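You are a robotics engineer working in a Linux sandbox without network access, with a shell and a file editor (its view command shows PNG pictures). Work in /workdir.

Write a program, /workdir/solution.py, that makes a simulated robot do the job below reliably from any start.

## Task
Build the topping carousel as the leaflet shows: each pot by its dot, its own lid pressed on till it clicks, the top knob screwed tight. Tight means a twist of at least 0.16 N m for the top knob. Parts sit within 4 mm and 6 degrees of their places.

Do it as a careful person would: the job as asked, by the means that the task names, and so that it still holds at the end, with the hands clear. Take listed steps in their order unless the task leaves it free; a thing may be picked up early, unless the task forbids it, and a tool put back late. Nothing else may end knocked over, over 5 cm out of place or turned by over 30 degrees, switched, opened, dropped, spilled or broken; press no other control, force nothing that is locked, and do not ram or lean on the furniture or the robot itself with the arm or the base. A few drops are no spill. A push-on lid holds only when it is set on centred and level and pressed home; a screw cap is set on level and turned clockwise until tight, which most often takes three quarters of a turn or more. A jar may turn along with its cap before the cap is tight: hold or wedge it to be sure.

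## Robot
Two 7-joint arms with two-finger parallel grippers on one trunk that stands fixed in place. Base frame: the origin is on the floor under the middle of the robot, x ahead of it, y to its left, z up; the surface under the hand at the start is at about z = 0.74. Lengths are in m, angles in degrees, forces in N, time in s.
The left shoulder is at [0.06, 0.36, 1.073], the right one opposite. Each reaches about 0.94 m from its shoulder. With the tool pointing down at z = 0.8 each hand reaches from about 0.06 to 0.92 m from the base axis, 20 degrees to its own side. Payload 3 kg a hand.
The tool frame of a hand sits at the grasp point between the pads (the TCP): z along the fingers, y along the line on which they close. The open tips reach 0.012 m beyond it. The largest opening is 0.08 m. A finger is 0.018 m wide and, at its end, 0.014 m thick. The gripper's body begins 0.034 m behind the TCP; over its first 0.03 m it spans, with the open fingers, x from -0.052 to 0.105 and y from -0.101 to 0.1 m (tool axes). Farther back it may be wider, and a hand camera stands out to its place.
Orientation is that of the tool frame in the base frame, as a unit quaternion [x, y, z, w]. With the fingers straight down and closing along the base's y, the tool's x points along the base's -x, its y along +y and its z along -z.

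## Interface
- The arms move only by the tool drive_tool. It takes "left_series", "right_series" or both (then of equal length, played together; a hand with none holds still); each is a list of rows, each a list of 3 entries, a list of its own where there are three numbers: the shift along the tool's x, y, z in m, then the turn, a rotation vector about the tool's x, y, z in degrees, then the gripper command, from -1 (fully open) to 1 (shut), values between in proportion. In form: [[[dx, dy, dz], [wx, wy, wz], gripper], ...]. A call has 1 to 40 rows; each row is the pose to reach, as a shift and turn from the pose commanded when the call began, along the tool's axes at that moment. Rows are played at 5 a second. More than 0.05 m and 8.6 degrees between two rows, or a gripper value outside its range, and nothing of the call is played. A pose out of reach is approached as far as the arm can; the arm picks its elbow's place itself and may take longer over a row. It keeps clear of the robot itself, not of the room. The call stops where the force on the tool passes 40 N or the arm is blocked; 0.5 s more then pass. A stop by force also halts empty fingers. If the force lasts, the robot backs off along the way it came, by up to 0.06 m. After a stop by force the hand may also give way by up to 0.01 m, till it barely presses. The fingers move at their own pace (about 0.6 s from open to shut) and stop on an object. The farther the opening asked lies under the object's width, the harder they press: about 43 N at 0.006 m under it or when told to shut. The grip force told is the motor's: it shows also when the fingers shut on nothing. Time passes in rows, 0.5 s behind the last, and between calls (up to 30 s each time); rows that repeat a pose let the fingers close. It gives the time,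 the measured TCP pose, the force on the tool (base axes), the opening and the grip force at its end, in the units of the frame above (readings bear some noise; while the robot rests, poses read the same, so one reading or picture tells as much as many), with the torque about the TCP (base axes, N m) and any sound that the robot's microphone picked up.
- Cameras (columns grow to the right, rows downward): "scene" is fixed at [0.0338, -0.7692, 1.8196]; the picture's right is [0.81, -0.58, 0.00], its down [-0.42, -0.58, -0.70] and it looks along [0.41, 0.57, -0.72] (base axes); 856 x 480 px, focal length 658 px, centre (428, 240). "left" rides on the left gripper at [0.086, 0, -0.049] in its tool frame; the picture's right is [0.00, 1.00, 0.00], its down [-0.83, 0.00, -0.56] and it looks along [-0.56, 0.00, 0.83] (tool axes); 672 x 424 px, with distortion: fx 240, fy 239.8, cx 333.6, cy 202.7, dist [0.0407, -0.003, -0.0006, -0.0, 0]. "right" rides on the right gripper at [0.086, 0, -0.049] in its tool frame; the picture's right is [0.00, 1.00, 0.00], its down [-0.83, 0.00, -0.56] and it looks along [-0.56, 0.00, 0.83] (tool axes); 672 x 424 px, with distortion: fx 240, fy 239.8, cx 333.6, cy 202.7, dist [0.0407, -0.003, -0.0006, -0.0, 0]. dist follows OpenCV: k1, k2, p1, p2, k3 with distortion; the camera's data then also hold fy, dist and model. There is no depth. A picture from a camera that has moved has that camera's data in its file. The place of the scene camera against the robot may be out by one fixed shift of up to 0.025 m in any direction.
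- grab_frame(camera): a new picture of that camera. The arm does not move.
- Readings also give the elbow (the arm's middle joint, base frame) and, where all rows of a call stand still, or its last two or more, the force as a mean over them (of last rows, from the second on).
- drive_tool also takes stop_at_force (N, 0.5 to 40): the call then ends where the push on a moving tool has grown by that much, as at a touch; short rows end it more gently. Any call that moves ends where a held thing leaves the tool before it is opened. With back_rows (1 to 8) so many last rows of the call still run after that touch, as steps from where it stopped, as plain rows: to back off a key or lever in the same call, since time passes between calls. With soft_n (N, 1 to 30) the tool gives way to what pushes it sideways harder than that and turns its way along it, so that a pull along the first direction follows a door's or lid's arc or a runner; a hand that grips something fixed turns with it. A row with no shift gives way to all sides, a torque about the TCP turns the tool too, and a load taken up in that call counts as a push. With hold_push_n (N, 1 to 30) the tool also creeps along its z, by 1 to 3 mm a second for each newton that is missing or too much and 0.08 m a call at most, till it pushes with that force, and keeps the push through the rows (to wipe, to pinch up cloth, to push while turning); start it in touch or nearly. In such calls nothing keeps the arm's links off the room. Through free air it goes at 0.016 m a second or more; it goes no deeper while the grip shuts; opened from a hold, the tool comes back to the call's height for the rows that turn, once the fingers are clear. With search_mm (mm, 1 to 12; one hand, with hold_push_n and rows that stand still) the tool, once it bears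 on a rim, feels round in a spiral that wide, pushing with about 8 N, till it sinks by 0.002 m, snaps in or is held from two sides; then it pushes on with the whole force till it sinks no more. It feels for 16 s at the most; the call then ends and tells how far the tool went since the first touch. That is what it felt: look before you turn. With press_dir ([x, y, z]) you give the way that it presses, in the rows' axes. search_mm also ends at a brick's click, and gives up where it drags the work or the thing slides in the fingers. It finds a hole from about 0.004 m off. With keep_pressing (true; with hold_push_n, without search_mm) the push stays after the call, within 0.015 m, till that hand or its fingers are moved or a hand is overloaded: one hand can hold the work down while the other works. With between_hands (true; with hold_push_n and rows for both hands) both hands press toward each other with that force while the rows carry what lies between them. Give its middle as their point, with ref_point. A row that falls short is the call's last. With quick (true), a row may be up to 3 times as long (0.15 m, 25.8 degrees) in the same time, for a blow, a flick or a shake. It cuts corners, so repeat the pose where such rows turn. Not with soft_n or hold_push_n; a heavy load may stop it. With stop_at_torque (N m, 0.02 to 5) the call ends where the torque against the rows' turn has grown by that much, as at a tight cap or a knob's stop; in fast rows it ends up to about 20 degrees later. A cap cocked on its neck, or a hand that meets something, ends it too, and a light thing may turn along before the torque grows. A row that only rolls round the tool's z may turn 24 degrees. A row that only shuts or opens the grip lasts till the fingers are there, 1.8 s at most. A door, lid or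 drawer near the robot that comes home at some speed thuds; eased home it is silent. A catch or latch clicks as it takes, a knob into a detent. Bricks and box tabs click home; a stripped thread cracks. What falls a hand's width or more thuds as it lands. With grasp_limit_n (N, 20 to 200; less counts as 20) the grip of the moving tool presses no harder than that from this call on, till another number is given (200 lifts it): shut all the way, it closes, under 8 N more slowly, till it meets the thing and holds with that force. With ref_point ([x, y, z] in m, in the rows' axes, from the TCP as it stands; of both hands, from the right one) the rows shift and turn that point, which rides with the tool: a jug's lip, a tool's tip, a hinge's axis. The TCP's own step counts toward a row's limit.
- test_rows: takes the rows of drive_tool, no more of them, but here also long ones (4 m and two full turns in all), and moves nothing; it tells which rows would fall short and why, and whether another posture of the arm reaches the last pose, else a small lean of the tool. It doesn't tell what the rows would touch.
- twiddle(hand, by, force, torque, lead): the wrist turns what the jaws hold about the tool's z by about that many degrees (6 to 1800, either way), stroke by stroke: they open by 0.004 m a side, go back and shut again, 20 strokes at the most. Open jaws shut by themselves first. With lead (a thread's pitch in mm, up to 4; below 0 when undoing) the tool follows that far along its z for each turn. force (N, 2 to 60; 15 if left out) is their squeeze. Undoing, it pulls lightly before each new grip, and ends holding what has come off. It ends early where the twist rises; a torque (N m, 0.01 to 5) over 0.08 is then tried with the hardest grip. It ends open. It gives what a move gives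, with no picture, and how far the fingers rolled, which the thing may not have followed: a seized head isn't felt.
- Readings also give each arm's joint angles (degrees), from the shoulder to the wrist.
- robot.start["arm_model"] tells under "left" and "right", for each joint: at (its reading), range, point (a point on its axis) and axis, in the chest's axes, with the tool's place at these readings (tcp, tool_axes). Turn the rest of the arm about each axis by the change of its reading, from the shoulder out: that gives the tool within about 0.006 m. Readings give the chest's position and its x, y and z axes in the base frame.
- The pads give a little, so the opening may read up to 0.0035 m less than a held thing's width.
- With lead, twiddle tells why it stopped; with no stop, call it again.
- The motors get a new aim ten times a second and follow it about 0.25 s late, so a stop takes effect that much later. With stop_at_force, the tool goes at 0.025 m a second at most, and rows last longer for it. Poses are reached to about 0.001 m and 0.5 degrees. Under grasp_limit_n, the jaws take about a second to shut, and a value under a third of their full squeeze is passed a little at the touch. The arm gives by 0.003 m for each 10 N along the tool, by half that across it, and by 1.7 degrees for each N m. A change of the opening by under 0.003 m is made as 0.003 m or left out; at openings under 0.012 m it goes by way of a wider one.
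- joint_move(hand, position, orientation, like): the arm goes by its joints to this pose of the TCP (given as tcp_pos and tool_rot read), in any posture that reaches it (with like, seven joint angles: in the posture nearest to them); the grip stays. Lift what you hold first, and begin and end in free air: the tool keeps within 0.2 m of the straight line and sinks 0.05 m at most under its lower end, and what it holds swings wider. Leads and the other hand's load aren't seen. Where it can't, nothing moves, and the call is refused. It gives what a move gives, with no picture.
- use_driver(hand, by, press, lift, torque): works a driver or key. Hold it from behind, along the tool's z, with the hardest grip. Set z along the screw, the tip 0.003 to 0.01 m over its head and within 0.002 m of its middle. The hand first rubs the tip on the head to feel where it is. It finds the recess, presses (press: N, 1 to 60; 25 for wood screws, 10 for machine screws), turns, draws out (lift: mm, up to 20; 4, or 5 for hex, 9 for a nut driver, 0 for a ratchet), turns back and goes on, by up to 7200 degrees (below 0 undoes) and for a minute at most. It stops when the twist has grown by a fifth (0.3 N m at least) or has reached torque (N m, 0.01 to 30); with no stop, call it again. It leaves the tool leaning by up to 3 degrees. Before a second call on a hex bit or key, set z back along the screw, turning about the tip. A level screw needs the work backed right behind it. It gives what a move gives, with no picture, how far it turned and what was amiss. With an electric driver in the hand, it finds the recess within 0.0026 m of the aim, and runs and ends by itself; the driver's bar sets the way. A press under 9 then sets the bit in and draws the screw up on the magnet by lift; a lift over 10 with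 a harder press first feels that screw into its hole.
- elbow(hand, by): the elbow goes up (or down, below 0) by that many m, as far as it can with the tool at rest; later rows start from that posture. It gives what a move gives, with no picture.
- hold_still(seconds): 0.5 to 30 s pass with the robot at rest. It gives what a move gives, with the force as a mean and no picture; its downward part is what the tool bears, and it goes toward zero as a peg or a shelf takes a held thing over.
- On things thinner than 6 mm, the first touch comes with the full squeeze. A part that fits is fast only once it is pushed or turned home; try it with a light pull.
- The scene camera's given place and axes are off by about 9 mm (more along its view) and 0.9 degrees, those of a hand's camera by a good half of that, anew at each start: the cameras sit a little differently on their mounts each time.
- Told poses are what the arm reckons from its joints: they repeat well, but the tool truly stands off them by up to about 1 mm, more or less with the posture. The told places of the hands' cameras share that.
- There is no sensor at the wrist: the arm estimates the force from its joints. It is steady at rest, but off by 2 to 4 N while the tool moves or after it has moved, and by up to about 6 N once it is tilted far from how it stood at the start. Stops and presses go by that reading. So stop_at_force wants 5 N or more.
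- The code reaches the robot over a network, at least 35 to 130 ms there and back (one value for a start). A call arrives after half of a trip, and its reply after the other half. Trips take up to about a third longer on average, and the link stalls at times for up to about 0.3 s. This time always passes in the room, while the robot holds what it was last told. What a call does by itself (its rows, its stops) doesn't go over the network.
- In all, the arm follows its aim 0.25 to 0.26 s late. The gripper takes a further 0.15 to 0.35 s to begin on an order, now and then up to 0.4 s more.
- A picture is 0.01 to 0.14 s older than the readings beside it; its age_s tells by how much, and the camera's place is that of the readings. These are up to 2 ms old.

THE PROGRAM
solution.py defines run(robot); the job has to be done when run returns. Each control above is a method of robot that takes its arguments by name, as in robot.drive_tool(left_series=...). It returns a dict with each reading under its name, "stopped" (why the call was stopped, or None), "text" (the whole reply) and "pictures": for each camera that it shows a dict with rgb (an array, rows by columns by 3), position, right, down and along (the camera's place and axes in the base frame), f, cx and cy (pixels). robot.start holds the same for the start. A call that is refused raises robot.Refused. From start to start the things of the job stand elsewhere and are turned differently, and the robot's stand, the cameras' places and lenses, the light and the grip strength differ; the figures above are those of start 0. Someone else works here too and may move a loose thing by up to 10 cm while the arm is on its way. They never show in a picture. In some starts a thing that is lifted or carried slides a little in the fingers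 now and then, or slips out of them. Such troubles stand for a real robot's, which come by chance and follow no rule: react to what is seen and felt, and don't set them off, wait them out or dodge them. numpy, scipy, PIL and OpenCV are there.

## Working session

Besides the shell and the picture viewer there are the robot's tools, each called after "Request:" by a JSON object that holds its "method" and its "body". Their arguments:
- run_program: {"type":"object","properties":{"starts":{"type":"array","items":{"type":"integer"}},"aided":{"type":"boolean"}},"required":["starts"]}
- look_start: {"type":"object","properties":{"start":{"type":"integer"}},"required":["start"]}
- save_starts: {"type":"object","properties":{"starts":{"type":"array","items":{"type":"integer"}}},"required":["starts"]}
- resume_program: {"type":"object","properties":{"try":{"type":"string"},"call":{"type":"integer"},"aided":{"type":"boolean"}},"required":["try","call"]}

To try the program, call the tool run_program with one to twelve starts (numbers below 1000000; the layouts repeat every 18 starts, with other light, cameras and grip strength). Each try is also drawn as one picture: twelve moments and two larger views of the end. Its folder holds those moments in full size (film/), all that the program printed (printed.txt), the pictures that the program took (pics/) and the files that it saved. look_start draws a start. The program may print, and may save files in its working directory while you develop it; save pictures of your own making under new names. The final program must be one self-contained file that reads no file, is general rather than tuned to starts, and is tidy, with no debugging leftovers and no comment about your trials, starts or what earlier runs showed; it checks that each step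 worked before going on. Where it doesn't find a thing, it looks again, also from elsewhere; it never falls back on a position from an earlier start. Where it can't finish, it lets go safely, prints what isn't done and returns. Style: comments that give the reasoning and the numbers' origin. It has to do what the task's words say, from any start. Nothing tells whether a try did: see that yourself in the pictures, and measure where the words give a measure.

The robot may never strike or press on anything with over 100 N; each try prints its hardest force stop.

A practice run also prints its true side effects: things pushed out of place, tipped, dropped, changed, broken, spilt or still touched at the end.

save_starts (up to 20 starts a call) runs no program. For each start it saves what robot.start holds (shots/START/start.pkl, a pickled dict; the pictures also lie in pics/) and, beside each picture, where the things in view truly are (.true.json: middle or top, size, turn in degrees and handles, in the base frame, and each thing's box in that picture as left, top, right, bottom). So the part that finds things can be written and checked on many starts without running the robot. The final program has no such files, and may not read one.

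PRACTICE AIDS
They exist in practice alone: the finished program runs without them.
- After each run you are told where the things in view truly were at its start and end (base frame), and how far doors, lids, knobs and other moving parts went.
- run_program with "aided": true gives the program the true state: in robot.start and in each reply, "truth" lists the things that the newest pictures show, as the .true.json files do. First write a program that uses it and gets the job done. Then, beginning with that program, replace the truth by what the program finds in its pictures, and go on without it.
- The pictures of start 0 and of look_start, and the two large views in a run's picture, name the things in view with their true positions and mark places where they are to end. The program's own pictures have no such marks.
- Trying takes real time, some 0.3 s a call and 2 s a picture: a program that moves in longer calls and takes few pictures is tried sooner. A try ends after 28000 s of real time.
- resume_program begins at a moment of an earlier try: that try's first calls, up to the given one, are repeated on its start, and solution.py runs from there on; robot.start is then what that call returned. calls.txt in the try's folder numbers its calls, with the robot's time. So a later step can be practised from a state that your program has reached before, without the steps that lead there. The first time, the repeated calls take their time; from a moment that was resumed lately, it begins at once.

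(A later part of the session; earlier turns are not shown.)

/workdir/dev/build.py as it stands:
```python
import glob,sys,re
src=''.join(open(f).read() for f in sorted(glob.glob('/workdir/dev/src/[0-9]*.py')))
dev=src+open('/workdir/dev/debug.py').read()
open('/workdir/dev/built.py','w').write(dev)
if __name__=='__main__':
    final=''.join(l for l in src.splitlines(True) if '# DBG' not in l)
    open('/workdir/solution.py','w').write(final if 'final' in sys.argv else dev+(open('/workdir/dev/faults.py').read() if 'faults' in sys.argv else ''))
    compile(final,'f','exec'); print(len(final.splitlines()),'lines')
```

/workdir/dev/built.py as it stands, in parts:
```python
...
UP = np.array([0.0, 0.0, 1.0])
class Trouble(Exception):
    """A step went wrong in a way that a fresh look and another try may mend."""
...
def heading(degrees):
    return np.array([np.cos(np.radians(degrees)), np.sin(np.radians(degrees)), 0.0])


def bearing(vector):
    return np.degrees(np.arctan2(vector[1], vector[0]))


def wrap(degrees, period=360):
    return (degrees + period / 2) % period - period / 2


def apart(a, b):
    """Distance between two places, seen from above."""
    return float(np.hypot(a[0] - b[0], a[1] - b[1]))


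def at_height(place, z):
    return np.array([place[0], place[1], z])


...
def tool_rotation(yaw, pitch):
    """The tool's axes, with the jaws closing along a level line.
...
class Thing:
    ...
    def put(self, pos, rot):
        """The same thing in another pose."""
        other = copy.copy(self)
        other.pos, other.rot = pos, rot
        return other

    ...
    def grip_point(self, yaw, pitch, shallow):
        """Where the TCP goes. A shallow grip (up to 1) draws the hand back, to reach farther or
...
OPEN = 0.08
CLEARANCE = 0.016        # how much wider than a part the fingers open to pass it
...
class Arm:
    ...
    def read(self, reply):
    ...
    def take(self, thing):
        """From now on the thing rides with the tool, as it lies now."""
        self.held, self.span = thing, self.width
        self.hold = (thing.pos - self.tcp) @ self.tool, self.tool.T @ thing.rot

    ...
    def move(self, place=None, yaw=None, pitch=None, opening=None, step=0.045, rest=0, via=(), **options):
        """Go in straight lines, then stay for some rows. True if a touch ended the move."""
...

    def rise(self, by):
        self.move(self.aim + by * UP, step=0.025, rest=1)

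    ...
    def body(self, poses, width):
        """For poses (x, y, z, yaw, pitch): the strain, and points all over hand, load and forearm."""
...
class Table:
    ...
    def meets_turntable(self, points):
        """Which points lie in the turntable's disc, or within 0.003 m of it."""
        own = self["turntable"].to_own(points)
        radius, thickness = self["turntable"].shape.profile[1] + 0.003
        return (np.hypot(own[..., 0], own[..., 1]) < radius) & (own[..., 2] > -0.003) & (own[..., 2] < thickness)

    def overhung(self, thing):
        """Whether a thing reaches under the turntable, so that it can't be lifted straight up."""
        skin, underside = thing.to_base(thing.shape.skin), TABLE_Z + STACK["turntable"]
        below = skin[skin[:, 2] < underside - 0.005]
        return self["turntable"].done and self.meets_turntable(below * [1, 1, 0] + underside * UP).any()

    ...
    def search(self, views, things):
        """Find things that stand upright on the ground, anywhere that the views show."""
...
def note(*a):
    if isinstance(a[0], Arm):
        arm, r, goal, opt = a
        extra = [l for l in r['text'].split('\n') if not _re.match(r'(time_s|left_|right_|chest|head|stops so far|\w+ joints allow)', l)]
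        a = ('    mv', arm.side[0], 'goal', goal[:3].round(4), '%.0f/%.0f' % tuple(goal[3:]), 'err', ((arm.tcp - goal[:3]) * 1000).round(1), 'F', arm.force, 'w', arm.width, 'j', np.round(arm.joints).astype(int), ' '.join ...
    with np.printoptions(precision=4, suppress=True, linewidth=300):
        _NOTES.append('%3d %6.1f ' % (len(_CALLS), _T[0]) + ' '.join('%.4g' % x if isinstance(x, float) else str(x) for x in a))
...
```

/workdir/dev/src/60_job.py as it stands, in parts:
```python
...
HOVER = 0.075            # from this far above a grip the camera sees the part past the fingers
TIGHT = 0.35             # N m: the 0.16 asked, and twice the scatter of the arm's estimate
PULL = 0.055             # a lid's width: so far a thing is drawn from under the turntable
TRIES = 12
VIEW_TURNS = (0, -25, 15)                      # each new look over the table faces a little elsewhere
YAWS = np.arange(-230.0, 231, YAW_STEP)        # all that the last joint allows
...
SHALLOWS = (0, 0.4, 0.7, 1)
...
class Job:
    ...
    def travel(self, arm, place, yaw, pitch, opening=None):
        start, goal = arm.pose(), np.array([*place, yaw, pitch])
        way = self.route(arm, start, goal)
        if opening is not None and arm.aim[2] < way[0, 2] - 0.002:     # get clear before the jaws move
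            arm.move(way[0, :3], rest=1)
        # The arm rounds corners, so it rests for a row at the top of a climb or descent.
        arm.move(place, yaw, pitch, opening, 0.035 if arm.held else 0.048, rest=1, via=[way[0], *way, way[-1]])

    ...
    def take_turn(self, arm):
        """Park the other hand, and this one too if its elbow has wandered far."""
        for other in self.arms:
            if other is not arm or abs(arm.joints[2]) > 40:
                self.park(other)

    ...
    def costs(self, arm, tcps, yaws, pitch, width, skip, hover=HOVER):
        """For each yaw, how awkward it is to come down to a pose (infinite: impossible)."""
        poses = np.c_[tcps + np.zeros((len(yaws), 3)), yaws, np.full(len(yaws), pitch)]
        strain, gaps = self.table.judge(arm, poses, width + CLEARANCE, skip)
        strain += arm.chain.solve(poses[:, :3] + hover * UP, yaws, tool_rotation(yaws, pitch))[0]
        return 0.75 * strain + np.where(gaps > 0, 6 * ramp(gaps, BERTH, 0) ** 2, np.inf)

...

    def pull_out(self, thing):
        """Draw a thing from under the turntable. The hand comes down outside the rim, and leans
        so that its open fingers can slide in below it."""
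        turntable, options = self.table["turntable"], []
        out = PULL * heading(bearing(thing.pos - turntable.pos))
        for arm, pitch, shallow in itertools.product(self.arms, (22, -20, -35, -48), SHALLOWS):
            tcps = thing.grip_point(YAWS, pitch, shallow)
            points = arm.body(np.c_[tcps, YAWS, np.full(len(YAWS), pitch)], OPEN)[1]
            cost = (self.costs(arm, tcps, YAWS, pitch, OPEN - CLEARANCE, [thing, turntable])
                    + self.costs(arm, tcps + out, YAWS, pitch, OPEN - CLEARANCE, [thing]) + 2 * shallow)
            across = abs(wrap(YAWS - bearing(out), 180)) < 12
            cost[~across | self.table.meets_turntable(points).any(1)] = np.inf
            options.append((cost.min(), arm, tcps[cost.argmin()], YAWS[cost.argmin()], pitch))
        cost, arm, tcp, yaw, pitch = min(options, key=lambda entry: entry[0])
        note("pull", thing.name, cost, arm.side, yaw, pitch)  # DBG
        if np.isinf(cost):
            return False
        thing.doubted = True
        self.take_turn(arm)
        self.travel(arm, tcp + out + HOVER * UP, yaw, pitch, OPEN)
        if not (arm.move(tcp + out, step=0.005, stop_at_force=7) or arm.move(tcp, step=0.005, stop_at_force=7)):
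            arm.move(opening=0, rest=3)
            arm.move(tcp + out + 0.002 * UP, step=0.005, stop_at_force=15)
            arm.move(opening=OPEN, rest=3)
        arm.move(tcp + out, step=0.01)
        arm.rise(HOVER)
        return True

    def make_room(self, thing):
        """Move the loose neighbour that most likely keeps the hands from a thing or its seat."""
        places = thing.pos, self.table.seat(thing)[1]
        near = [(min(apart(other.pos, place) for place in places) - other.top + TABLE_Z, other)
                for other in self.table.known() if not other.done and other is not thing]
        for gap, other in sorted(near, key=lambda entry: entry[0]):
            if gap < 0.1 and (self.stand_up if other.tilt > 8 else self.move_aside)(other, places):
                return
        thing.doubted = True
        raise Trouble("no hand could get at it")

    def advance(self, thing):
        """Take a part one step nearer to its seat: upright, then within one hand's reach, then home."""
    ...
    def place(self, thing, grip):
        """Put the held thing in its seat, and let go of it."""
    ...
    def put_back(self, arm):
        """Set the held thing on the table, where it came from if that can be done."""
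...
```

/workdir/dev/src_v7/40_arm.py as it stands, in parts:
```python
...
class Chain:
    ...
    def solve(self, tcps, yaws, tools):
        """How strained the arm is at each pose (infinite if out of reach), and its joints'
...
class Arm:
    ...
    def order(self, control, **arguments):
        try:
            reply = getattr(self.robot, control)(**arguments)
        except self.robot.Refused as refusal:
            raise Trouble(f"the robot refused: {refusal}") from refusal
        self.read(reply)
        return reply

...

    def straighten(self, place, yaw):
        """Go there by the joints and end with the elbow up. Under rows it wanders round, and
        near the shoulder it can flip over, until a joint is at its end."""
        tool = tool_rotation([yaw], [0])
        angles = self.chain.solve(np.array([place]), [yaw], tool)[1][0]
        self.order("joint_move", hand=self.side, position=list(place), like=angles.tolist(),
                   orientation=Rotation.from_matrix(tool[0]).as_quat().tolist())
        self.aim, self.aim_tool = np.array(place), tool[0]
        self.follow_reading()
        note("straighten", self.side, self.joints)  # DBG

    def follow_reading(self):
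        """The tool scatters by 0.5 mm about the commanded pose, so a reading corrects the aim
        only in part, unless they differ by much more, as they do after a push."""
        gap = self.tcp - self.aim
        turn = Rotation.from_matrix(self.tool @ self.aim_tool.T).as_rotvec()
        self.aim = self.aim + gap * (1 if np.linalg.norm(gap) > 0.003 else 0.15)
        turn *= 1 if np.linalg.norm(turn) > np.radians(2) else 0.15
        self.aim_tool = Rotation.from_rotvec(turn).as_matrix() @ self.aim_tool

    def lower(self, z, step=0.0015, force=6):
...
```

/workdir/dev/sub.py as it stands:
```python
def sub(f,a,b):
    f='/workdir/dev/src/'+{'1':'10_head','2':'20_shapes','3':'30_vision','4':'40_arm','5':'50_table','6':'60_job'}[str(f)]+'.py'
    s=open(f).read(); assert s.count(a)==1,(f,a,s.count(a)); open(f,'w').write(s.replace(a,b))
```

View /workdir/runs/041_start66/film.png

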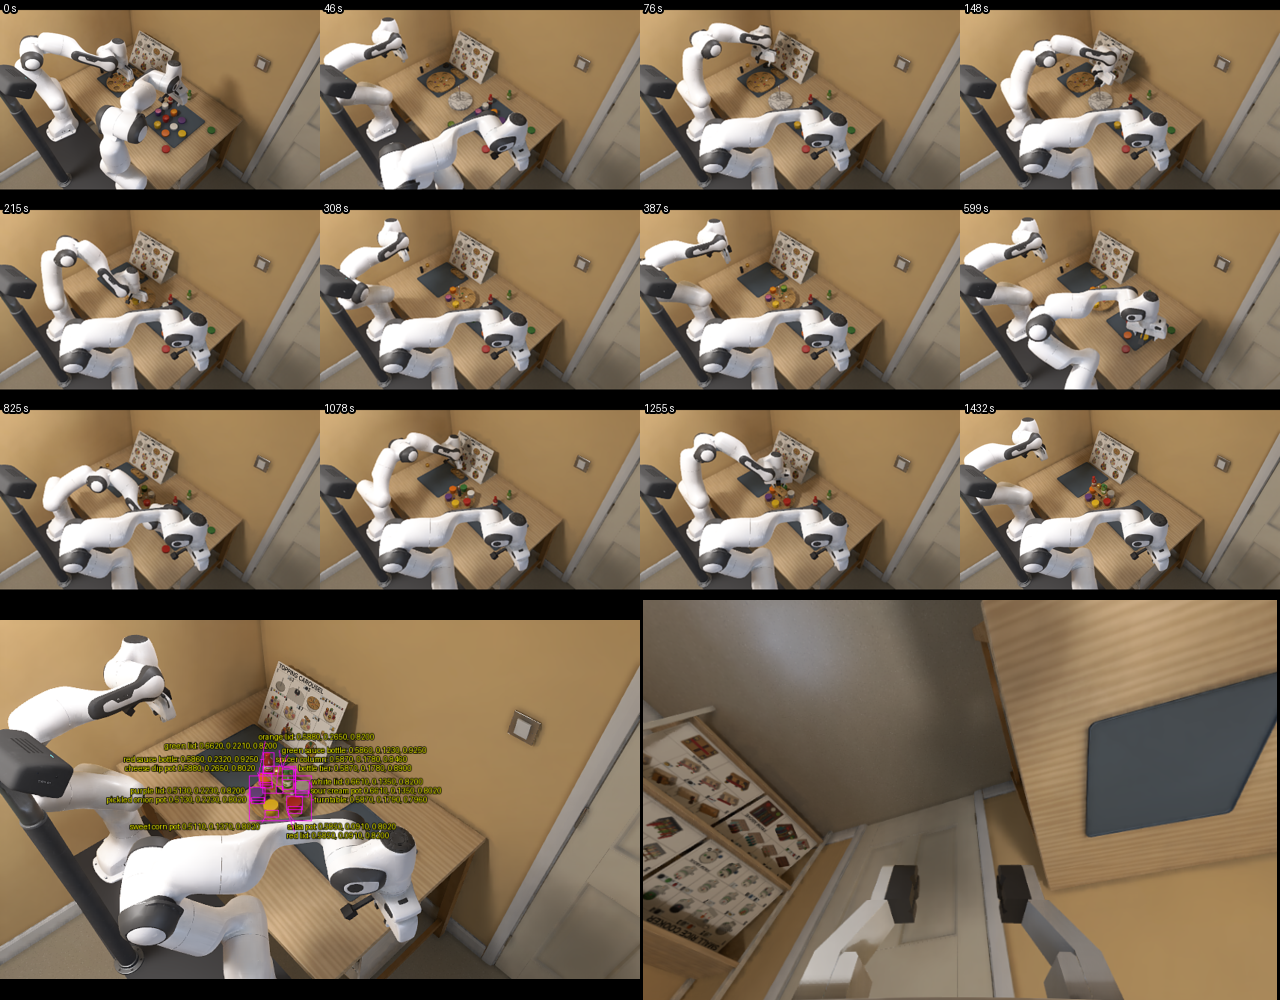

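```bash
cd /workdir/dev; cat tr.py | head -20; python3 tr.py 041_start66 170-192 "red pot" "white pot" "white lid" 2>&1 | cut -c1-200 | head -30; grep -n " mv \|pull" ../runs/041_start66/notes.txt | awk '$2>=172 && $2<=185 || ($1 ~ /:17[2-9]|:18[0-4]/)' | cut -c1-200; grep "trays" ../runs/041_start66/notes.txt
```

```text
import pickle,sys
s,c=pickle.load(open('/workdir/runs/%s/calls.pkl'%sys.argv[1],'rb'))
a,b=map(int,sys.argv[2].split('-')); last={}
for i,(n,k,r) in enumerate(c):
    for t in r.get('truth') or []:
        if any(w in t['name'] for w in sys.argv[3:]):
            v=(t['centre'],t['tilt'],t['yaw'])
            if last.get(t['name'])!=v and a<=i+1<=b: print(i+1,t['name'],v)
            last[t['name']]=v
181 white lid ([0.602, -0.205, 0.751], 0, -94.0)
525:172  427.7 pull white pot 5.061 right 130 -20
527:173  448.2     mv l goal [0.3888 0.4074 1.1341] -27/-2 err [-0.1  0.4  0.3] F [-0.1 -0.2  0.1] w 0.08 j [-47 -48  31 145  21  81 -57]  
528:174  450.2     mv l goal [0.33 0.47 1.15] 0/0 err [ 0.1 -0.3  0.4] F [ 0.2 -0.3  1. ] w 0.08 j [-56 -56  24 149  20  85 -44]  
531:176  458.1     mv r goal [ 0.6895 -0.0067  0.8891] 123/-19 err [-0.   0.6 -0.5] F [-0.3 -2.1  0. ] w 0.08 j [ 15  46  25  81 -43  63 -68]  
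532:177  459.5     mv r goal [0.7067 0.0192 0.863 ] 130/-20 err [-0.4 -0.7  0. ] F [-0.4 -0.4 -0.2] w 0.08 j [ 17  52  24  74 -45  62 -73]  
533:178  463.3     mv r goal [0.7067 0.0192 0.788 ] 130/-20 err [0.5 0.  0. ] F [ 1.5 -1.9 -2.2] w 0.08 j [ 18  60  23  71 -49  58 -70] stop_at_f=7 
534:179  466.3     mv r goal [0.6737 0.0632 0.788 ] 130/-20 err [ 0.3  0.  -0.1] F [ 1.2 -0.4 -2.1] w 0.08 j [ 22  60  24  71 -49  59 -66] stop_at_f=7 
535:180  468.6     mv r goal [0.6737 0.0632 0.788 ] 130/-20 err [ 0.5  0.  -0.1] F [ 0.6 -0.4 -1.8] w 0.0462 j [ 22  61  24  71 -49  60 -67]  
536:181  471.4     mv r goal [0.7067 0.0192 0.79  ] 130/-20 err [ 0.   0.7 -0.1] F [ 0.1  0.4 -1.2] w 0.0462 j [ 18  60  23  71 -48  58 -71] stop_at_f=15 
537:182  473.2     mv r goal [0.7067 0.0193 0.79  ] 130/-20 err [-0.6  0.  -0.2] F [ 0.6 -1.4 -1.3] w 0.08 j [ 18  60  23  72 -48  57 -70]  
538:183  474.1     mv r goal [0.7067 0.0192 0.788 ] 130/-20 err [ 0.2 -0.7 -0.6] F [ 0.1 -1.3 -1.3] w 0.08 j [ 18  60  23  72 -49  57 -70]  
539:184  475.5     mv r goal [0.7067 0.0191 0.8629] 130/-20 err [ 0.4 -0.3 -0.2] F [0.8 0.  0.6] w 0.08 j [ 17  53  25  74 -46  62 -73]  
 36   76.3 trays [(array([ 0.644, -0.138]), (0.332, 0.332), -1, 0.79), (array([0.644, 0.486]), (0.332, 0.312), 0, 0.64)]
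```

```bash
cd /workdir/dev; cat > /tmp/e.py <<'E'
import sys,re; sys.path.insert(0,'/workdir/dev')
from sub import sub
s=open('/workdir/dev/src/60_job.py').read()
a=s.index('    def pull_out(self, thing):'); b=s.index('    def make_room(self, thing):')
sub(6,s[a:b],'''    def pull_out(self, thing):
        """Draw a thing from under the turntable and set it on a free spot.

        The hand comes down outside the rim, and leans so that its open fingers can slide in
        below it. It drags the thing no farther than it must, as that would shove a tray along.
        """
        table, options = self.table, []
        out = heading(bearing(thing.pos - table["turntable"].pos))
        across = abs(wrap(YAWS - bearing(out), 180)) < 12
        least = max(pull for pull in np.arange(0, OUTSIDE, 0.002)
                    if table.overhung(thing.put(thing.pos + pull * out, thing.rot)))
        pulls, wide = least + np.array([0.006, 0.014, 0.022]), OPEN - CLEARANCE
        for arm, pitch, shallow in itertools.product(self.arms, (22, -20, -35, -48), SHALLOWS):
            tcps = thing.grip_point(YAWS, pitch, shallow)
            points = arm.body(np.c_[tcps, YAWS, np.full(len(YAWS), pitch)], OPEN)[1]
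            cost = (self.costs(arm, tcps + OUTSIDE * out, YAWS, pitch, wide, [thing]) + 2 * shallow
                    + self.costs(arm, tcps, YAWS, pitch, wide, [thing, table["turntable"]]))
            cost[~across | table.meets_turntable(points).any(1)] = np.inf
            for pull in pulls[:len(pulls) * np.isfinite(cost).any()]:
                lifting = self.costs(arm, tcps + pull * out, YAWS, pitch, thing.width - CLEARANCE, [thing])
                total = cost + lifting + 200 * pull
                options.append((total.min(), arm, tcps[total.argmin()], YAWS[total.argmin()], pitch, pull))
        options = [option for option in options if np.isfinite(option[0])]
        if not options:
            return False
        _, arm, tcp, yaw, pitch, pull = min(options, key=lambda entry: entry[0])
        note("pull", thing.name, _, arm.side, yaw, pitch, least, pull)  # DBG
        outside, drawn = tcp + OUTSIDE * out, tcp + pull * out + 0.002 * UP
        thing.doubted, self.came_from = True, []
        self.take_turn(arm)
        self.travel(arm, outside + HOVER * UP, yaw, pitch, OPEN)
        if arm.feel_along(outside, tcp):
            arm.move(opening=0, rest=3)
            if abs(arm.width - thing.width) < 0.006:
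                arm.take(thing)
                if arm.feel_along(drawn, drawn + 0.05 * UP, force=10):
                    self.put_back(arm)
                    return True
                arm.feel_along(at_height(arm.aim, drawn[2]))
                arm.held = None
            arm.move(opening=OPEN, rest=3)
        arm.move(outside, step=0.01)
        arm.rise(HOVER)
        return True

''')
sub(6,'''PULL = 0.055             # a lid's width: so far a thing is drawn from under the turntable
''','''OUTSIDE = 0.055          # this far beyond a thing under the turntable, the hand is clear of its rim
''')
sub(4,'''    def rise(self, by):
''','''    def feel_along(self, *places, force=7):
        """Go slowly from place to place. False if a touch ends the way early."""
        return not any(self.move(place, step=0.005, stop_at_force=force) for place in places)

    def rise(self, by):
''')
E
python3 /tmp/e.py; cat faults_tuck.py; diff faults.py faults_tuck.py; cat g5.py
```

```text
# ---- development only: tuck some parts under the turntable, and drag fallen ones
_advance = Job.advance
_TUCK = {}
def _advance_tuck(self, thing):
    table = self.table
    if thing.name in _TUCK:
        r = _TUCK.pop(thing.name); foot = table['foot'].pos
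        for az in (180, 200, 160, 220, 140, 0):
            way = heading(az); spot = foot + 0.175 * way
            if table.room(thing, spot) > 0.033 and table.level(spot) < 0.741 and (grip := self.best_grip(thing, spot, TABLE_PITCHES, SHALLOWS)):
                self.pick(thing, grip); self.set_down(grip.arm, spot, grip.end_yaw, grip.pitch)
                arm = grip.arm; yaw = az - 180
                self.travel(arm, at_height(spot + 0.06 * way, 0.80), yaw, 20, 0)
                arm.move(at_height(spot + 0.06 * way, 0.7575), step=0.005, rest=1)
                arm.move(at_height(foot + (r + thing.shape.radius + 0.013) * way, 0.7575), step=0.003, stop_at_force=10)
                arm.move(arm.aim + 0.03 * way, step=0.01); arm.rise(0.1)
                note('TUCKED', thing.name); thing.doubted = True
                return
    _advance(self, thing)
Job.advance = _advance_tuck
_build = Job.build
def _build_tuck(self):
    _TUCK.update({'yellow lid': 0.136, 'orange lid': 0.128, 'white lid': 0.142, 'knob': 0.128})
    _build(self)
Job.build = _build_tuck
from bench import *
for pat in sys.argv[1:]:
    f=files([pat])[0]; st,tb,views,tr=load(f); th=tb[st['name']]; th.pos,th.rot=st['old']
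    R=Replay(os.path.dirname(f)); job=Job(R); job.table=tb; built._NOTES.clear()
    def stop(arm): raise End
    job.take_turn=stop; t0=time.time()
    try: print(pat,tb.overhung(th),job.pull_out(th),built._NOTES)
    except End: print(pat,tb.overhung(th),built._NOTES,time.time()-t0)
```

```bash
cd /workdir/dev; cat > /tmp/e.py <<'E'
import sys,re; sys.path.insert(0,'/workdir/dev')
from sub import sub
sub(6,'''            for pull in pulls[:len(pulls) * np.isfinite(cost).any()]:
                lifting = self.costs(arm, tcps + pull * out, YAWS, pitch, thing.width - CLEARANCE, [thing])
                total = cost + lifting + 200 * pull
                options.append((total.min(), arm, tcps[total.argmin()], YAWS[total.argmin()], pitch, pull))
        options = [option for option in options if np.isfinite(option[0])]
        if not options:
''','''            if np.isinf(cost).all():
                continue
            for pull in least + np.array([0.006, 0.014, 0.022]):
                total = cost + 200 * pull + self.costs(arm, tcps + pull * out, YAWS, pitch, shut, [thing])
                if np.isfinite(total).any():
                    options.append((total.min(), arm, tcps[total.argmin()], YAWS[total.argmin()], pitch, pull))
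        if not options:
''')
sub(6,'''        pulls, wide = least + np.array([0.006, 0.014, 0.022]), OPEN - CLEARANCE
''','''        wide, shut = OPEN - CLEARANCE, thing.width - CLEARANCE
''')
E
python3 /tmp/e.py; python3 build.py faults; export OMP_NUM_THREADS=1; ls ../runs/041_start66/ep* ../runs/037*/ep*; python3 g5.py 041_start66/ep_172 $(ls ../runs/037*/ep* | sed 's|../runs/||') 2>&1 | cut -c1-200
```

```text
2043 lines
../runs/037_start47/ep_169.pkl
../runs/037_start47/ep_189.pkl
../runs/037_start47/ep_243.pkl
../runs/037_start47/ep_262.pkl
../runs/037_start47/ep_339.pkl
../runs/037_start47/ep_359.pkl
../runs/037_start47/ep_444.pkl
../runs/037_start47/ep_464.pkl
../runs/037_start47/ep_508.pkl
../runs/037_start49/ep_175.pkl
../runs/037_start49/ep_195.pkl
../runs/037_start49/ep_250.pkl
../runs/037_start49/ep_269.pkl
../runs/037_start49/ep_339.pkl
../runs/037_start49/ep_359.pkl
../runs/037_start49/ep_443.pkl
../runs/037_start49/ep_463.pkl
../runs/041_start66/ep_137.pkl
../runs/041_start66/ep_172.pkl
../runs/041_start66/ep_192.pkl
../runs/041_start66/ep_201.pkl
../runs/041_start66/ep_210.pkl
../runs/041_start66/ep_219.pkl
../runs/041_start66/ep_228.pkl
../runs/041_start66/ep_265.pkl
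../runs/041_start66/ep_334.pkl
../runs/041_start66/ep_361.pkl
041_start66/ep_172 True ['  0    0.0 pull white pot 6.751 right 130 -20 0 0.006'] 6.76483941078186
037_start47/ep_169.pkl True ['  0    0.0 pull yellow lid 4 right 180 -48 0.014 0.02'] 13.653137922286987
Traceback (most recent call last):
  File "/workdir/dev/g5.py", line 7, in <module>
    try: print(pat,tb.overhung(th),job.pull_out(th),built._NOTES)
                                   ~~~~~~~~~~~~^^^^
  File "/workdir/dev/built.py", line 1733, in pull_out
    least = max(pull for pull in np.arange(0, OUTSIDE, 0.002)
ValueError: max() iterable argument is empty
```

```bash
cd /workdir/dev; cat > /tmp/e.py <<'E'
import sys,re; sys.path.insert(0,'/workdir/dev')
from sub import sub
sub(6,'''        least = max(pull for pull in np.arange(0, OUTSIDE, 0.002)
                    if table.overhung(thing.put(thing.pos + pull * out, thing.rot)))
''','''        least = 0.002 * sum(table.overhung(thing.put(thing.pos + pull * out, thing.rot))
                            for pull in np.arange(0.002, OUTSIDE, 0.002))
''')
E
python3 /tmp/e.py; python3 build.py faults; export OMP_NUM_THREADS=1; python3 g5.py 041_start66/ep_172 037_start47/ep_{169,243,339,444} 037_start49/ep_{175,250,339,443} 2>&1 | cut -c1-200
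```

```text
2043 lines
041_start66/ep_172 True ['  0    0.0 pull white pot 6.751 right 130 -20 0 0.006'] 6.8795318603515625
037_start47/ep_169 True ['  0    0.0 pull yellow lid 4 right 180 -48 0.014 0.02'] 13.93032455444336
037_start47/ep_243 True ['  0    0.0 pull orange lid 7.49 right 180 -48 0.022 0.028'] 9.448589086532593
037_start47/ep_339 True ['  0    0.0 pull white lid 2.4 right 170 -48 0.006 0.012'] 8.865328311920166
037_start47/ep_444 True ['  0    0.0 pull knob 4.98 right 180 -48 0.01 0.016'] 6.545916795730591
037_start49/ep_175 True ['  0    0.0 pull yellow lid 4 right 180 -48 0.014 0.02'] 7.177616834640503
037_start49/ep_250 True ['  0    0.0 pull orange lid 7.49 right 180 -48 0.022 0.028'] 6.182281017303467
037_start49/ep_339 True ['  0    0.0 pull white lid 2.4 right 170 -48 0.006 0.012'] 10.891640186309814
037_start49/ep_443 True ['  0    0.0 pull knob 4.58 right 180 -48 0.008 0.014'] 9.986027479171753
```

Request:
{"method": "run_program", "body": {"starts": [47,49], "aided": true}}

```text
start 47: the program ran to its end; ended at 1655 s after 552 calls; force stops 0; side effects: none; picture: runs/042_start47/film.png
truly, at the start (base frame, m): marble foot middle [0.661, 0.179, 0.829], turned 125.0 degrees; bearing ring middle [0.55, 0.691, 0.746], turned -165.0 degrees; turntable middle [0.606, 0.458, 0.764], turned -90.0 degrees; salsa pot middle [0.603, -0.094, 0.765], turned -90.0 degrees; sour cream pot middle [0.71, -0.021, 0.765], turned 115.0 degrees; guacamole pot middle [0.393, 0.013, 0.761], turned 4.0 degrees; cheese dip pot middle [0.685, -0.094, 0.765], turned -90.0 degrees; pickled onion pot middle [0.603, -0.012, 0.765], turned -90.0 degrees; sweet corn pot middle [0.521, -0.094, 0.765], turned -90.0 degrees; spacer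 column middle [0.736, 0.721, 0.77], turned 151.0 degrees; bottle tier middle [0.773, 0.44, 0.759], turned -90.0 degrees; red sauce bottle middle [0.772, -0.252, 0.789], turned -176.0 degrees; green sauce bottle middle [0.913, -0.091, 0.785], turned -47.0 degrees; red lid middle [0.51, -0.356, 0.747], turned -81.0 degrees; white lid middle [0.603, -0.176, 0.751], turned -90.0 degrees; green lid middle [0.693, -0.261, 0.751], turned 59.0 degrees
truly, at the end (base frame, m): turntable middle [0.661, 0.18, 0.796], turned -92.0 degrees; salsa pot middle [0.659, 0.093, 0.802], turned -94.0 degrees; sour cream pot middle [0.734, 0.135, 0.802], turned 110.0 degrees; cheese dip pot middle [0.662, 0.266, 0.802], turned 157.0 degrees; pickled onion pot middle [0.588, 0.225, 0.802], turned -95.0 degrees; sweet corn pot middle [0.586, 0.138, 0.802], turned -35.0 degrees; spacer column middle [0.661, 0.18, 0.846], turned 152.0 degrees; bottle tier middle [0.661, 0.18, 0.89], turned -92.0 degrees; red sauce bottle middle [0.663, 0.234, 0.925], turned -176.0 degrees; green sauce bottle middle [0.659, 0.125, 0.925], turned 13.0 degrees; red lid middle [0.659, 0.093, 0.82], turned -80.0 degrees; white lid middle [0.734, 0.135, 0.82], turned -100.0 degrees; green lid middle [0.736, 0.221, 0.82], turned 78.0 degrees; orange lid middle [0.662, 0.266, 0.82], turned -99.0 degrees; purple lid middle [0.588, 0.225, 0.82], turned -78.0 degrees; yellow lid middle [0.586, 0.138, 0.82], turned -16.0 degrees
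orange pot: it slipped out of the fingers
yellow lid: the robot refused: it found no way there; nothing moved
yellow lid: the robot refused: it found no way there; nothing moved
The carousel is built.

start 49: the program ran to its end; ended at 1656 s after 551 calls; force stops 0; side effects: none; picture: runs/042_start49/film.png
truly, at the start (base frame, m): marble foot middle [0.657, 0.184, 0.829], turned -70.0 degrees; bearing ring middle [0.816, 0.598, 0.75], turned -90.0 degrees; turntable middle [0.656, 0.458, 0.764], turned -90.0 degrees; salsa pot middle [0.653, -0.094, 0.765], turned -90.0 degrees; sour cream pot middle [0.746, 0.004, 0.765], turned -117.0 degrees; guacamole pot middle [0.382, 0.069, 0.761], turned -45.0 degrees; cheese dip pot middle [0.735, -0.094, 0.765], turned -90.0 degrees; pickled onion pot middle [0.653, -0.012, 0.765], turned -90.0 degrees; sweet corn pot middle [0.571, -0.094, 0.765], turned -90.0 degrees; spacer column middle [0.413, 0.531, 0.77], turned -12.0 degrees; bottle tier middle [0.823, 0.44, 0.759], turned -90.0 degrees; red sauce bottle middle [0.572, -0.027, 0.789], turned -161.0 degrees; green sauce bottle middle [0.811, -0.07, 0.789], turned 123.0 degrees; red lid middle [0.438, -0.359, 0.747], turned 178.0 degrees; white lid middle [0.653, -0.176, 0.751], turned -90.0 degrees; green lid middle [0.809, -0.248, 0.751], turned -90.0 degrees
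truly, at the end (base frame, m): turntable middle [0.657, 0.184, 0.796], turned -95.0 degrees; sour cream pot middle [0.729, 0.136, 0.802], turned -121.0 degrees; guacamole pot middle [0.735, 0.221, 0.802], turned -49.0 degrees; cheese dip pot middle [0.664, 0.27, 0.802], turned 166.0 degrees; pickled onion pot middle [0.586, 0.233, 0.802], turned -174.0 degrees; sweet corn pot middle [0.579, 0.148, 0.802], turned -24.0 degrees; bottle tier middle [0.656, 0.184, 0.89], turned -95.0 degrees; red sauce bottle middle [0.66, 0.239, 0.925], turned -161.0 degrees; green sauce bottle middle [0.653, 0.131, 0.925], turned 126.0 degrees; red lid middle [0.649, 0.099, 0.82], turned 179.0 degrees; white lid middle [0.729, 0.136, 0.82], turned -103.0 degrees; green lid middle [0.735, 0.221, 0.82], turned -88.0 degrees; orange lid middle [0.664, 0.27, 0.82], turned -105.0 degrees; purple lid middle [0.586, 0.233, 0.82], turned -131.0 degrees; yellow lid middle [0.579, 0.148, 0.82], turned -126.0 degrees; top knob middle [0.657, 0.184, 0.921], turned 46.0 degrees
orange pot: something has been moved
The carousel is built.
```

```bash
cd /workdir; for r in 47 49; do grep -h "pull \|TUCKED\|fallen\|TROUBLE" runs/042_start$r/notes.txt | cut -c1-150; echo; done; n=$(grep -n "refused" runs/042_start47/notes.txt | head -1 | cut -d: -f1); sed -n "$((n-22)),$((n+32))p" runs/042_start47/notes.txt | grep -v "trial" | cut -c1-190
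```

```text
 99  243.0 TROUBLE orange pot it slipped out of the fingers
108  265.2 fallen orange pot [ 0.6739 -0.085   0.7435] [0. 0. 1.] tilt 0 m 0.307
183  451.0 TUCKED yellow lid
184  456.6 TROUBLE yellow lid the robot refused: it found no way there; nothing moved
187  461.0 TROUBLE yellow lid the robot refused: it found no way there; nothing moved
197  484.6 fallen yellow lid [0.5248 0.1753 0.7392] [0. 0. 1.] tilt 0 m 0.241
197  484.6 pull yellow lid 4.49 right 180 -48 0.014 0.02
219  563.7 fallen yellow lid [0.42   0.1789 0.7384] [0. 0. 1.] tilt 0 m 0.308
266  678.1 TUCKED orange lid
274  698.1 fallen orange lid [0.5339 0.1787 0.7401] [0. 0. 1.] tilt 0 m 0.232
274  698.1 pull orange lid 7.49 right 180 -48 0.022 0.028
296  776.0 fallen orange lid [0.4223 0.1799 0.7399] [0. 0. 1.] tilt 0 m 0.297
357  928.2 TUCKED white lid
365  950.5 fallen white lid [0.5165 0.1777 0.739 ] [0. 0. 1.] tilt 0 m 0.307
365  950.5 pull white lid 2.4 right 170 -48 0.006 0.012
387 1032.6 fallen white lid [0.4202 0.1799 0.7394] [0. 0. 1.] tilt 0 m 0.319
464 1223.5 TUCKED knob
472 1248.0 fallen knob [0.5324 0.1778 0.7399] [0. 0. 1.] tilt 0 m 0.129
472 1248.0 pull knob 4.98 right 180 -48 0.01 0.016
494 1332.6 fallen knob [0.4437 0.1799 0.7403] [0. 0. 1.] tilt 0 m 0.231

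 98  250.8 TROUBLE orange pot something has been moved
109  278.9 fallen orange pot [ 0.7135 -0.1132  0.7446] [0. 0. 1.] tilt 0 m 0.240
185  464.1 TUCKED yellow lid
193  490.4 fallen yellow lid [0.522  0.185  0.7378] [0. 0. 1.] tilt 0 m 0.263
193  490.4 pull yellow lid 4 right 180 -48 0.014 0.02
215  567.8 fallen yellow lid [0.4191 0.1796 0.7379] [0. 0. 1.] tilt 0 m 0.282
267  691.3 TUCKED orange lid
275  711.9 fallen orange lid [0.5297 0.1851 0.741 ] [0. 0. 1.] tilt 0 m 0.230
275  711.9 pull orange lid 7.559 right 180 -48 0.022 0.028
297  791.6 fallen orange lid [0.4193 0.1804 0.7404] [0. 0. 1.] tilt 0 m 0.336
358  948.6 TUCKED white lid
366  973.6 fallen white lid [0.5132 0.1843 0.7388] [0. 0. 1.] tilt 0 m 0.283
366  973.6 pull white lid 2.4 right 170 -48 0.006 0.012
388 1057.7 fallen white lid [0.4193 0.1801 0.7392] [0. 0. 1.] tilt 0 m 0.297
465 1249.9 TUCKED knob
473 1274.6 fallen knob [0.5274 0.1834 0.7398] [0. 0. 1.] tilt 0 m 0.180
473 1274.6 pull knob 4.58 right 180 -48 0.008 0.014
495 1357.1 fallen knob [0.4437 0.1801 0.7403] [0. 0. 1.] tilt 0 m 0.319

169  417.3 face yellow lid eye 0.74 match 0.10
170  420.6     mv r goal [ 0.6033 -0.359   0.777 ] 50/20 err [ 1.1 -0.6 -0. ] F [ 0.7  0.1 -0.4] w 0.0696 j [-20  32  21 131  37   8 -90] stop_at_f=7 
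171  420.6 confirm yellow lid [ 0.6031 -0.359   0.7398] [-0.2 -0.  -0.2] yaw 0.0 tilt 0.0 e 0.63 c 0.86
172  422.3     mv r goal [ 0.6031 -0.359   0.7584] 50/20 err [ 1.2 -0.2 -0.2] F [ 1.2  0.6 -0.7] w 0.0696 j [-21  35  22 130  37   6 -91] stop_at_f=7 
173  424.1     mv r goal [ 0.6033 -0.359   0.7583] 50/20 err [ 1.  -0.1 -0.1] F [ 1.4  0.3 -0.9] w 0.0549 j [-21  35  22 130  37   6 -91]  
173  424.1 route right cost 2.26 top 0.791 low 0.772 aside 0.04 n 26
174  432.1     mv r goal [0.4863 0.177  0.7723] 20/20 err [0.7 0.1 0.8] F [ 0.1  1.  -0.9] w 0.0549 j [ 86  53 -33 103  38  18  12]  
175  434.9     mv r goal [0.4863 0.177  0.7563] 20/20 err [ 0.8 -0.1  1.2] F [-0.9  1.6  1.1] w 0.0549 j [ 85  55 -31 102  39  17  12] stop_at_f=6 
176  436.2     mv r goal [0.4864 0.177  0.7564] 20/20 err [ 0.7 -0.2  0.2] F [-0.3  0.6 -0.7] w 0.0709 j [ 85  55 -31 102  39  17  12]  
177  437.6     mv r goal [0.4865 0.177  0.8315] 20/20 err [ 0.4 -0.5  0. ] F [ 0.4  0.3 -1.8] w 0.0709 j [ 90  47 -38 106  36  22  13]  
178  437.6 confirm yellow lid [0.4871 0.1766 0.7388] [ 0.6 -0.1 -1.2] yaw -30.2 tilt 0.0 e 0.67 c 0.88
178  437.6 route right cost 0.09 top 0.831 low 0.810 aside 0.03 n 4
179  441.0     mv r goal [0.4263 0.177  0.8   ] 0/20 err [0.3 0.2 0.1] F [-0.8  0.6 -0.9] w 0 j [103  53 -45 109  37  26  40]  
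180  443.5     mv r goal [0.4263 0.177  0.7575] 0/20 err [0.6 0.2 0.3] F [-0.9 -0.8 -1.5] w 0 j [101  58 -42 107  41  24  39]  
181  448.1     mv r goal [0.4843 0.177  0.7575] -0/20 err [ 0.6 -0.2  0.1] F [-0.2  0.1 -0.2] w 0 j [ 93  60 -41  99  39  26  36] stop_at_f=10 
182  449.4     mv r goal [0.4544 0.177  0.7575] 0/20 err [1.1 0.1 0.2] F [ 0.5  0.9 -0.5] w 0 j [ 96  58 -41 103  39  24  38]  
183  451.0     mv r goal [0.4545 0.177  0.8575] 0/20 err [ 0.5 -0.4 -0.3] F [-0.2  0.  -1.8] w 0 j [104  49 -50 108  34  32  39]  
183  451.0 TUCKED yellow lid
183  451.0 ===== yellow lid find
183  451.0 find yellow lid
183  451.0 route right cost 1.42 top 1.150 low 0.873 aside 0.02 n 20
184  456.6     mv r goal [ 0.33 -0.55  1.15] -20/0 err [-2.   0.7  1.2] F [ 1.   1.4 -1. ] w 0 j [ 103   51 -149  144   23   83  -39]  
184  456.6 TROUBLE yellow lid the robot refused: it found no way there; nothing moved
185  458.2     mv r goal [ 0.3297 -0.5499  1.1502] -20/0 err [-1.7  0.6  1. ] F [ 1.2  1.4 -1.1] w 0.016 j [ 103   51 -149  144   23   83  -39]  
186  459.1     mv r goal [ 0.3294 -0.5498  1.1503] -20/0 err [-1.4  0.5  0.9] F [ 0.9  1.5 -0.9] w 0.016 j [ 103   51 -149  144   23   83  -39]  
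186  459.1 ===== yellow lid find
186  459.1 find yellow lid
186  459.1 route right cost 0.02 top 1.150 low 1.150 aside 0.00 n 2
187  461.0     mv r goal [ 0.33 -0.55  1.15] -20/0 err [-1.3  0.4  1.2] F [ 1.7  0.7 -1. ] w 0.016 j [ 103   51 -149  144   24   83  -39]  
187  461.0 TROUBLE yellow lid the robot refused: it found no way there; nothing moved
188  462.6     mv r goal [ 0.3298 -0.5499  1.1502] -20/0 err [-1.1  0.3  1. ] F [ 1.7  0.7 -1. ] w 0.032 j [ 103   51 -149  144   24   83  -39]  
189  463.5     mv r goal [ 0.3296 -0.5499  1.1503] -20/0 err [-0.9  0.3  0.9] F [ 1.7  0.6 -0.8] w 0.032 j [ 103   51 -149  144   24   83  -39]  
189  463.5 ===== yellow lid find
189  463.5 find yellow lid
189  463.5 route right cost 0.02 top 1.150 low 1.150 aside 0.00 n 2
190  465.3     mv r goal [ 0.33 -0.55  1.15] -20/0 err [-0.3 -0.1  0.2] F [0.2 0.4 0.3] w 0.032 j [ 103   51 -149  144   24   83  -39]  
191  471.8 straighten right [-34.4, -41.9, -0.4, 144.9, -0.5, 77.3, -14.8]
191  471.8 route left cost 0.56 top 1.150 low 1.025 aside 0.00 n 9
192  475.4     mv l goal [0.4285 0.1702 1.0074] 7/-10 err [-0.8 -0.3  0.4] F [-1.3  0.6  0.3] w 0.08 j [-13 -17  37 142  17  62  20]  
193  475.4 route left cost 0.26 top 1.012 low 1.008 aside 0.04 n 14
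194  480.0     mv l goal [0.4832 0.2144 1.0117] -83/-15 err [0.2 0.1 0.2] F [-1.6 -1.2  0.6] w 0.08 j [ -7 -10  30 137 -10  60 -56]  
195  480.0 route left cost 0.26 top 1.012 low 1.012 aside 0.05 n 14
196  484.6     mv l goal [0.5249 0.1805 1.0117] -173/-15 err [-0.2 -0.3 -0.4] F [-1.8  0.2 -0.1] w 0.08 j [   2  -10   21  143   -7   34 -145]  
197  484.6 confirm turntable [0.6606 0.1781 0.776 ] [-0.7  1.1  0. ] yaw 92.8 tilt 0.0 e 0.64 c 0.95
197  484.6 dots 11.1 0 11.1
197  484.6 found yellow lid [0.5248 0.1753 0.7392] 1.308e-16 0.5476
```

```bash
cd /workdir; grep -l "refused" runs/*/notes.txt; python3 - <<'E'
import glob,re
n=0;fl=[]
for f in sorted(glob.glob('/workdir/runs/0[2-4]*/notes.txt')):
    L=open(f).read().splitlines(); prev={}
    for l in L:
        m=re.search(r'mv (\w) .* j \[([^\]]*)\]',l)
        if m: prev[m[1]]=[int(x) for x in m[2].split()]
        m=re.search(r'straighten (\w)',l)
        if m and m[1] in prev:
            n+=1
            if prev[m[1]][1]>0 or abs(prev[m[1]][2])>80: fl.append((f.split('/')[3],m[1],prev[m[1]]))
print(n,len(fl)); [print(x) for x in fl[-25:]]
E
```

```text
runs/036_start47/notes.txt
runs/042_start47/notes.txt
789 137
('039_start58', 'r', [-145, 69, 136, 141, -42, 98, 29])
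('040_start57', 'l', [-138, 72, 141, 146, -38, 99, 21])
('040_start59', 'l', [111, 62, -148, 148, 28, 90, -53])
('040_start59', 'l', [-141, 70, 142, 146, -36, 97, 19])
('040_start62', 'l', [116, 59, -151, 148, 24, 88, -49])
('040_start63', 'r', [-145, 69, 136, 141, -42, 98, 29])
('041_start60', 'l', [-141, 70, 142, 146, -36, 97, 19])
('041_start60', 'r', [-144, 71, 136, 141, -42, 100, 30])
('041_start60', 'l', [-141, 70, 142, 146, -36, 98, 19])
('041_start64', 'l', [-141, 70, 142, 146, -36, 97, 19])
('041_start64', 'l', [-141, 70, 142, 146, -36, 97, 18])
('041_start64', 'l', [-141, 70, 142, 147, -36, 97, 19])
('041_start64', 'l', [115, 60, -151, 148, 25, 88, -50])
('041_start65', 'r', [-145, 70, 136, 141, -42, 98, 28])
('041_start66', 'r', [-145, 69, 136, 141, -41, 98, 28])
('041_start66', 'r', [-145, 70, 136, 141, -41, 99, 29])
('041_start67', 'l', [-140, 70, 142, 146, -36, 98, 19])
('042_start47', 'l', [-140, 71, 141, 146, -37, 98, 20])
('042_start47', 'r', [103, 51, -149, 144, 24, 83, -39])
('042_start47', 'l', [118, 58, -152, 148, 24, 87, -48])
('042_start47', 'r', [-145, 69, 135, 141, -42, 98, 28])
('042_start49', 'l', [-140, 71, 142, 146, -36, 98, 20])
('042_start49', 'r', [103, 51, -149, 144, 24, 83, -39])
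('042_start49', 'r', [104, 51, -150, 144, 23, 83, -39])
('042_start49', 'l', [117, 59, -152, 148, 24, 87, -48])
```

```bash
cd /workdir; grep -n -B2 "refused" runs/036_start47/notes.txt | cut -c1-170; grep -h "joint_move" runs/042_start47/calls.txt | sed -n '8,14p' | cut -c1-300
```

```text
538-182  412.2     mv l goal [0.3671 0.4238 1.1334] -27/-2 err [ 1.5 -0.4  0.9] F [-0.2 -2.1 -0.2] w 0.08 j [ 121   56 -145  146   26   86  -67]  
539-183  414.2     mv l goal [0.33 0.47 1.15] 0/0 err [ 1.2 -0.4  1.1] F [ 0.3 -0.5  0.3] w 0.08 j [ 113   60 -149  148   26   89  -51]  
540:183  414.2 TROUBLE yellow lid the robot refused: it found no way there; nothing moved
222 577.9 s joint_move
268 685.6 s joint_move
277 720.7 s joint_move
324 849.2 s joint_move
341 892.7 s joint_move
359 937.4 s joint_move
368 979.1 s joint_move
```

```bash
cd /workdir/dev; cat > /tmp/e.py <<'E'
import sys,re; sys.path.insert(0,'/workdir/dev')
from sub import sub
s=open('/workdir/dev/src/40_arm.py').read()
a=s.index('    def straighten(self, place, yaw):'); b=s.index('    def follow_reading(self):')
sub(4,s[a:b],'''    def straighten(self, place, yaw):
        """Go there by the joints and end with the elbow up. Under rows it wanders round, and
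        near the shoulder it can flip over, until a joint is at its end."""
        tool = tool_rotation([yaw], [0])
        # Should the robot find no way, a stop farther ahead leaves the arm more room to unwind.
        for stop in place + np.outer([0, 0.05, 0.1, 0.15, 0.2], heading(0)):
            angles = self.chain.solve(stop[None], [yaw], tool)[1][0]
            with contextlib.suppress(Trouble):
                self.order("joint_move", hand=self.side, position=stop.tolist(), like=angles.tolist(),
                           orientation=Rotation.from_matrix(tool[0]).as_quat().tolist())
                break
        else:
            raise Trouble(f"the {self.side} arm found no way to unwind")
        self.aim, self.aim_tool = stop, tool[0]
        self.follow_reading()
        note("straighten", self.side, self.joints, apart(stop, place))  # DBG
        if apart(stop, place):
            self.move(place)

''')
E
python3 /tmp/e.py; python3 build.py; awk 'length>110 && !/# DBG/ {print FILENAME": "FNR": "length}' src/*.py
```

```text
2051 lines
src/30_vision.py: 209: 113
src/50_table.py: 185: 113
src/50_table.py: 197: 111
src/50_table.py: 285: 112
src/50_table.py: 292: 115
src/60_job.py: 22: 122
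src/60_job.py: 71: 116
src/60_job.py: 81: 117
src/60_job.py: 87: 111
src/60_job.py: 105: 111
src/60_job.py: 337: 114
src/60_job.py: 349: 111
src/60_job.py: 380: 111
src/60_job.py: 437: 114
src/60_job.py: 461: 125
src/60_job.py: 604: 111
src/60_job.py: 638: 113
```

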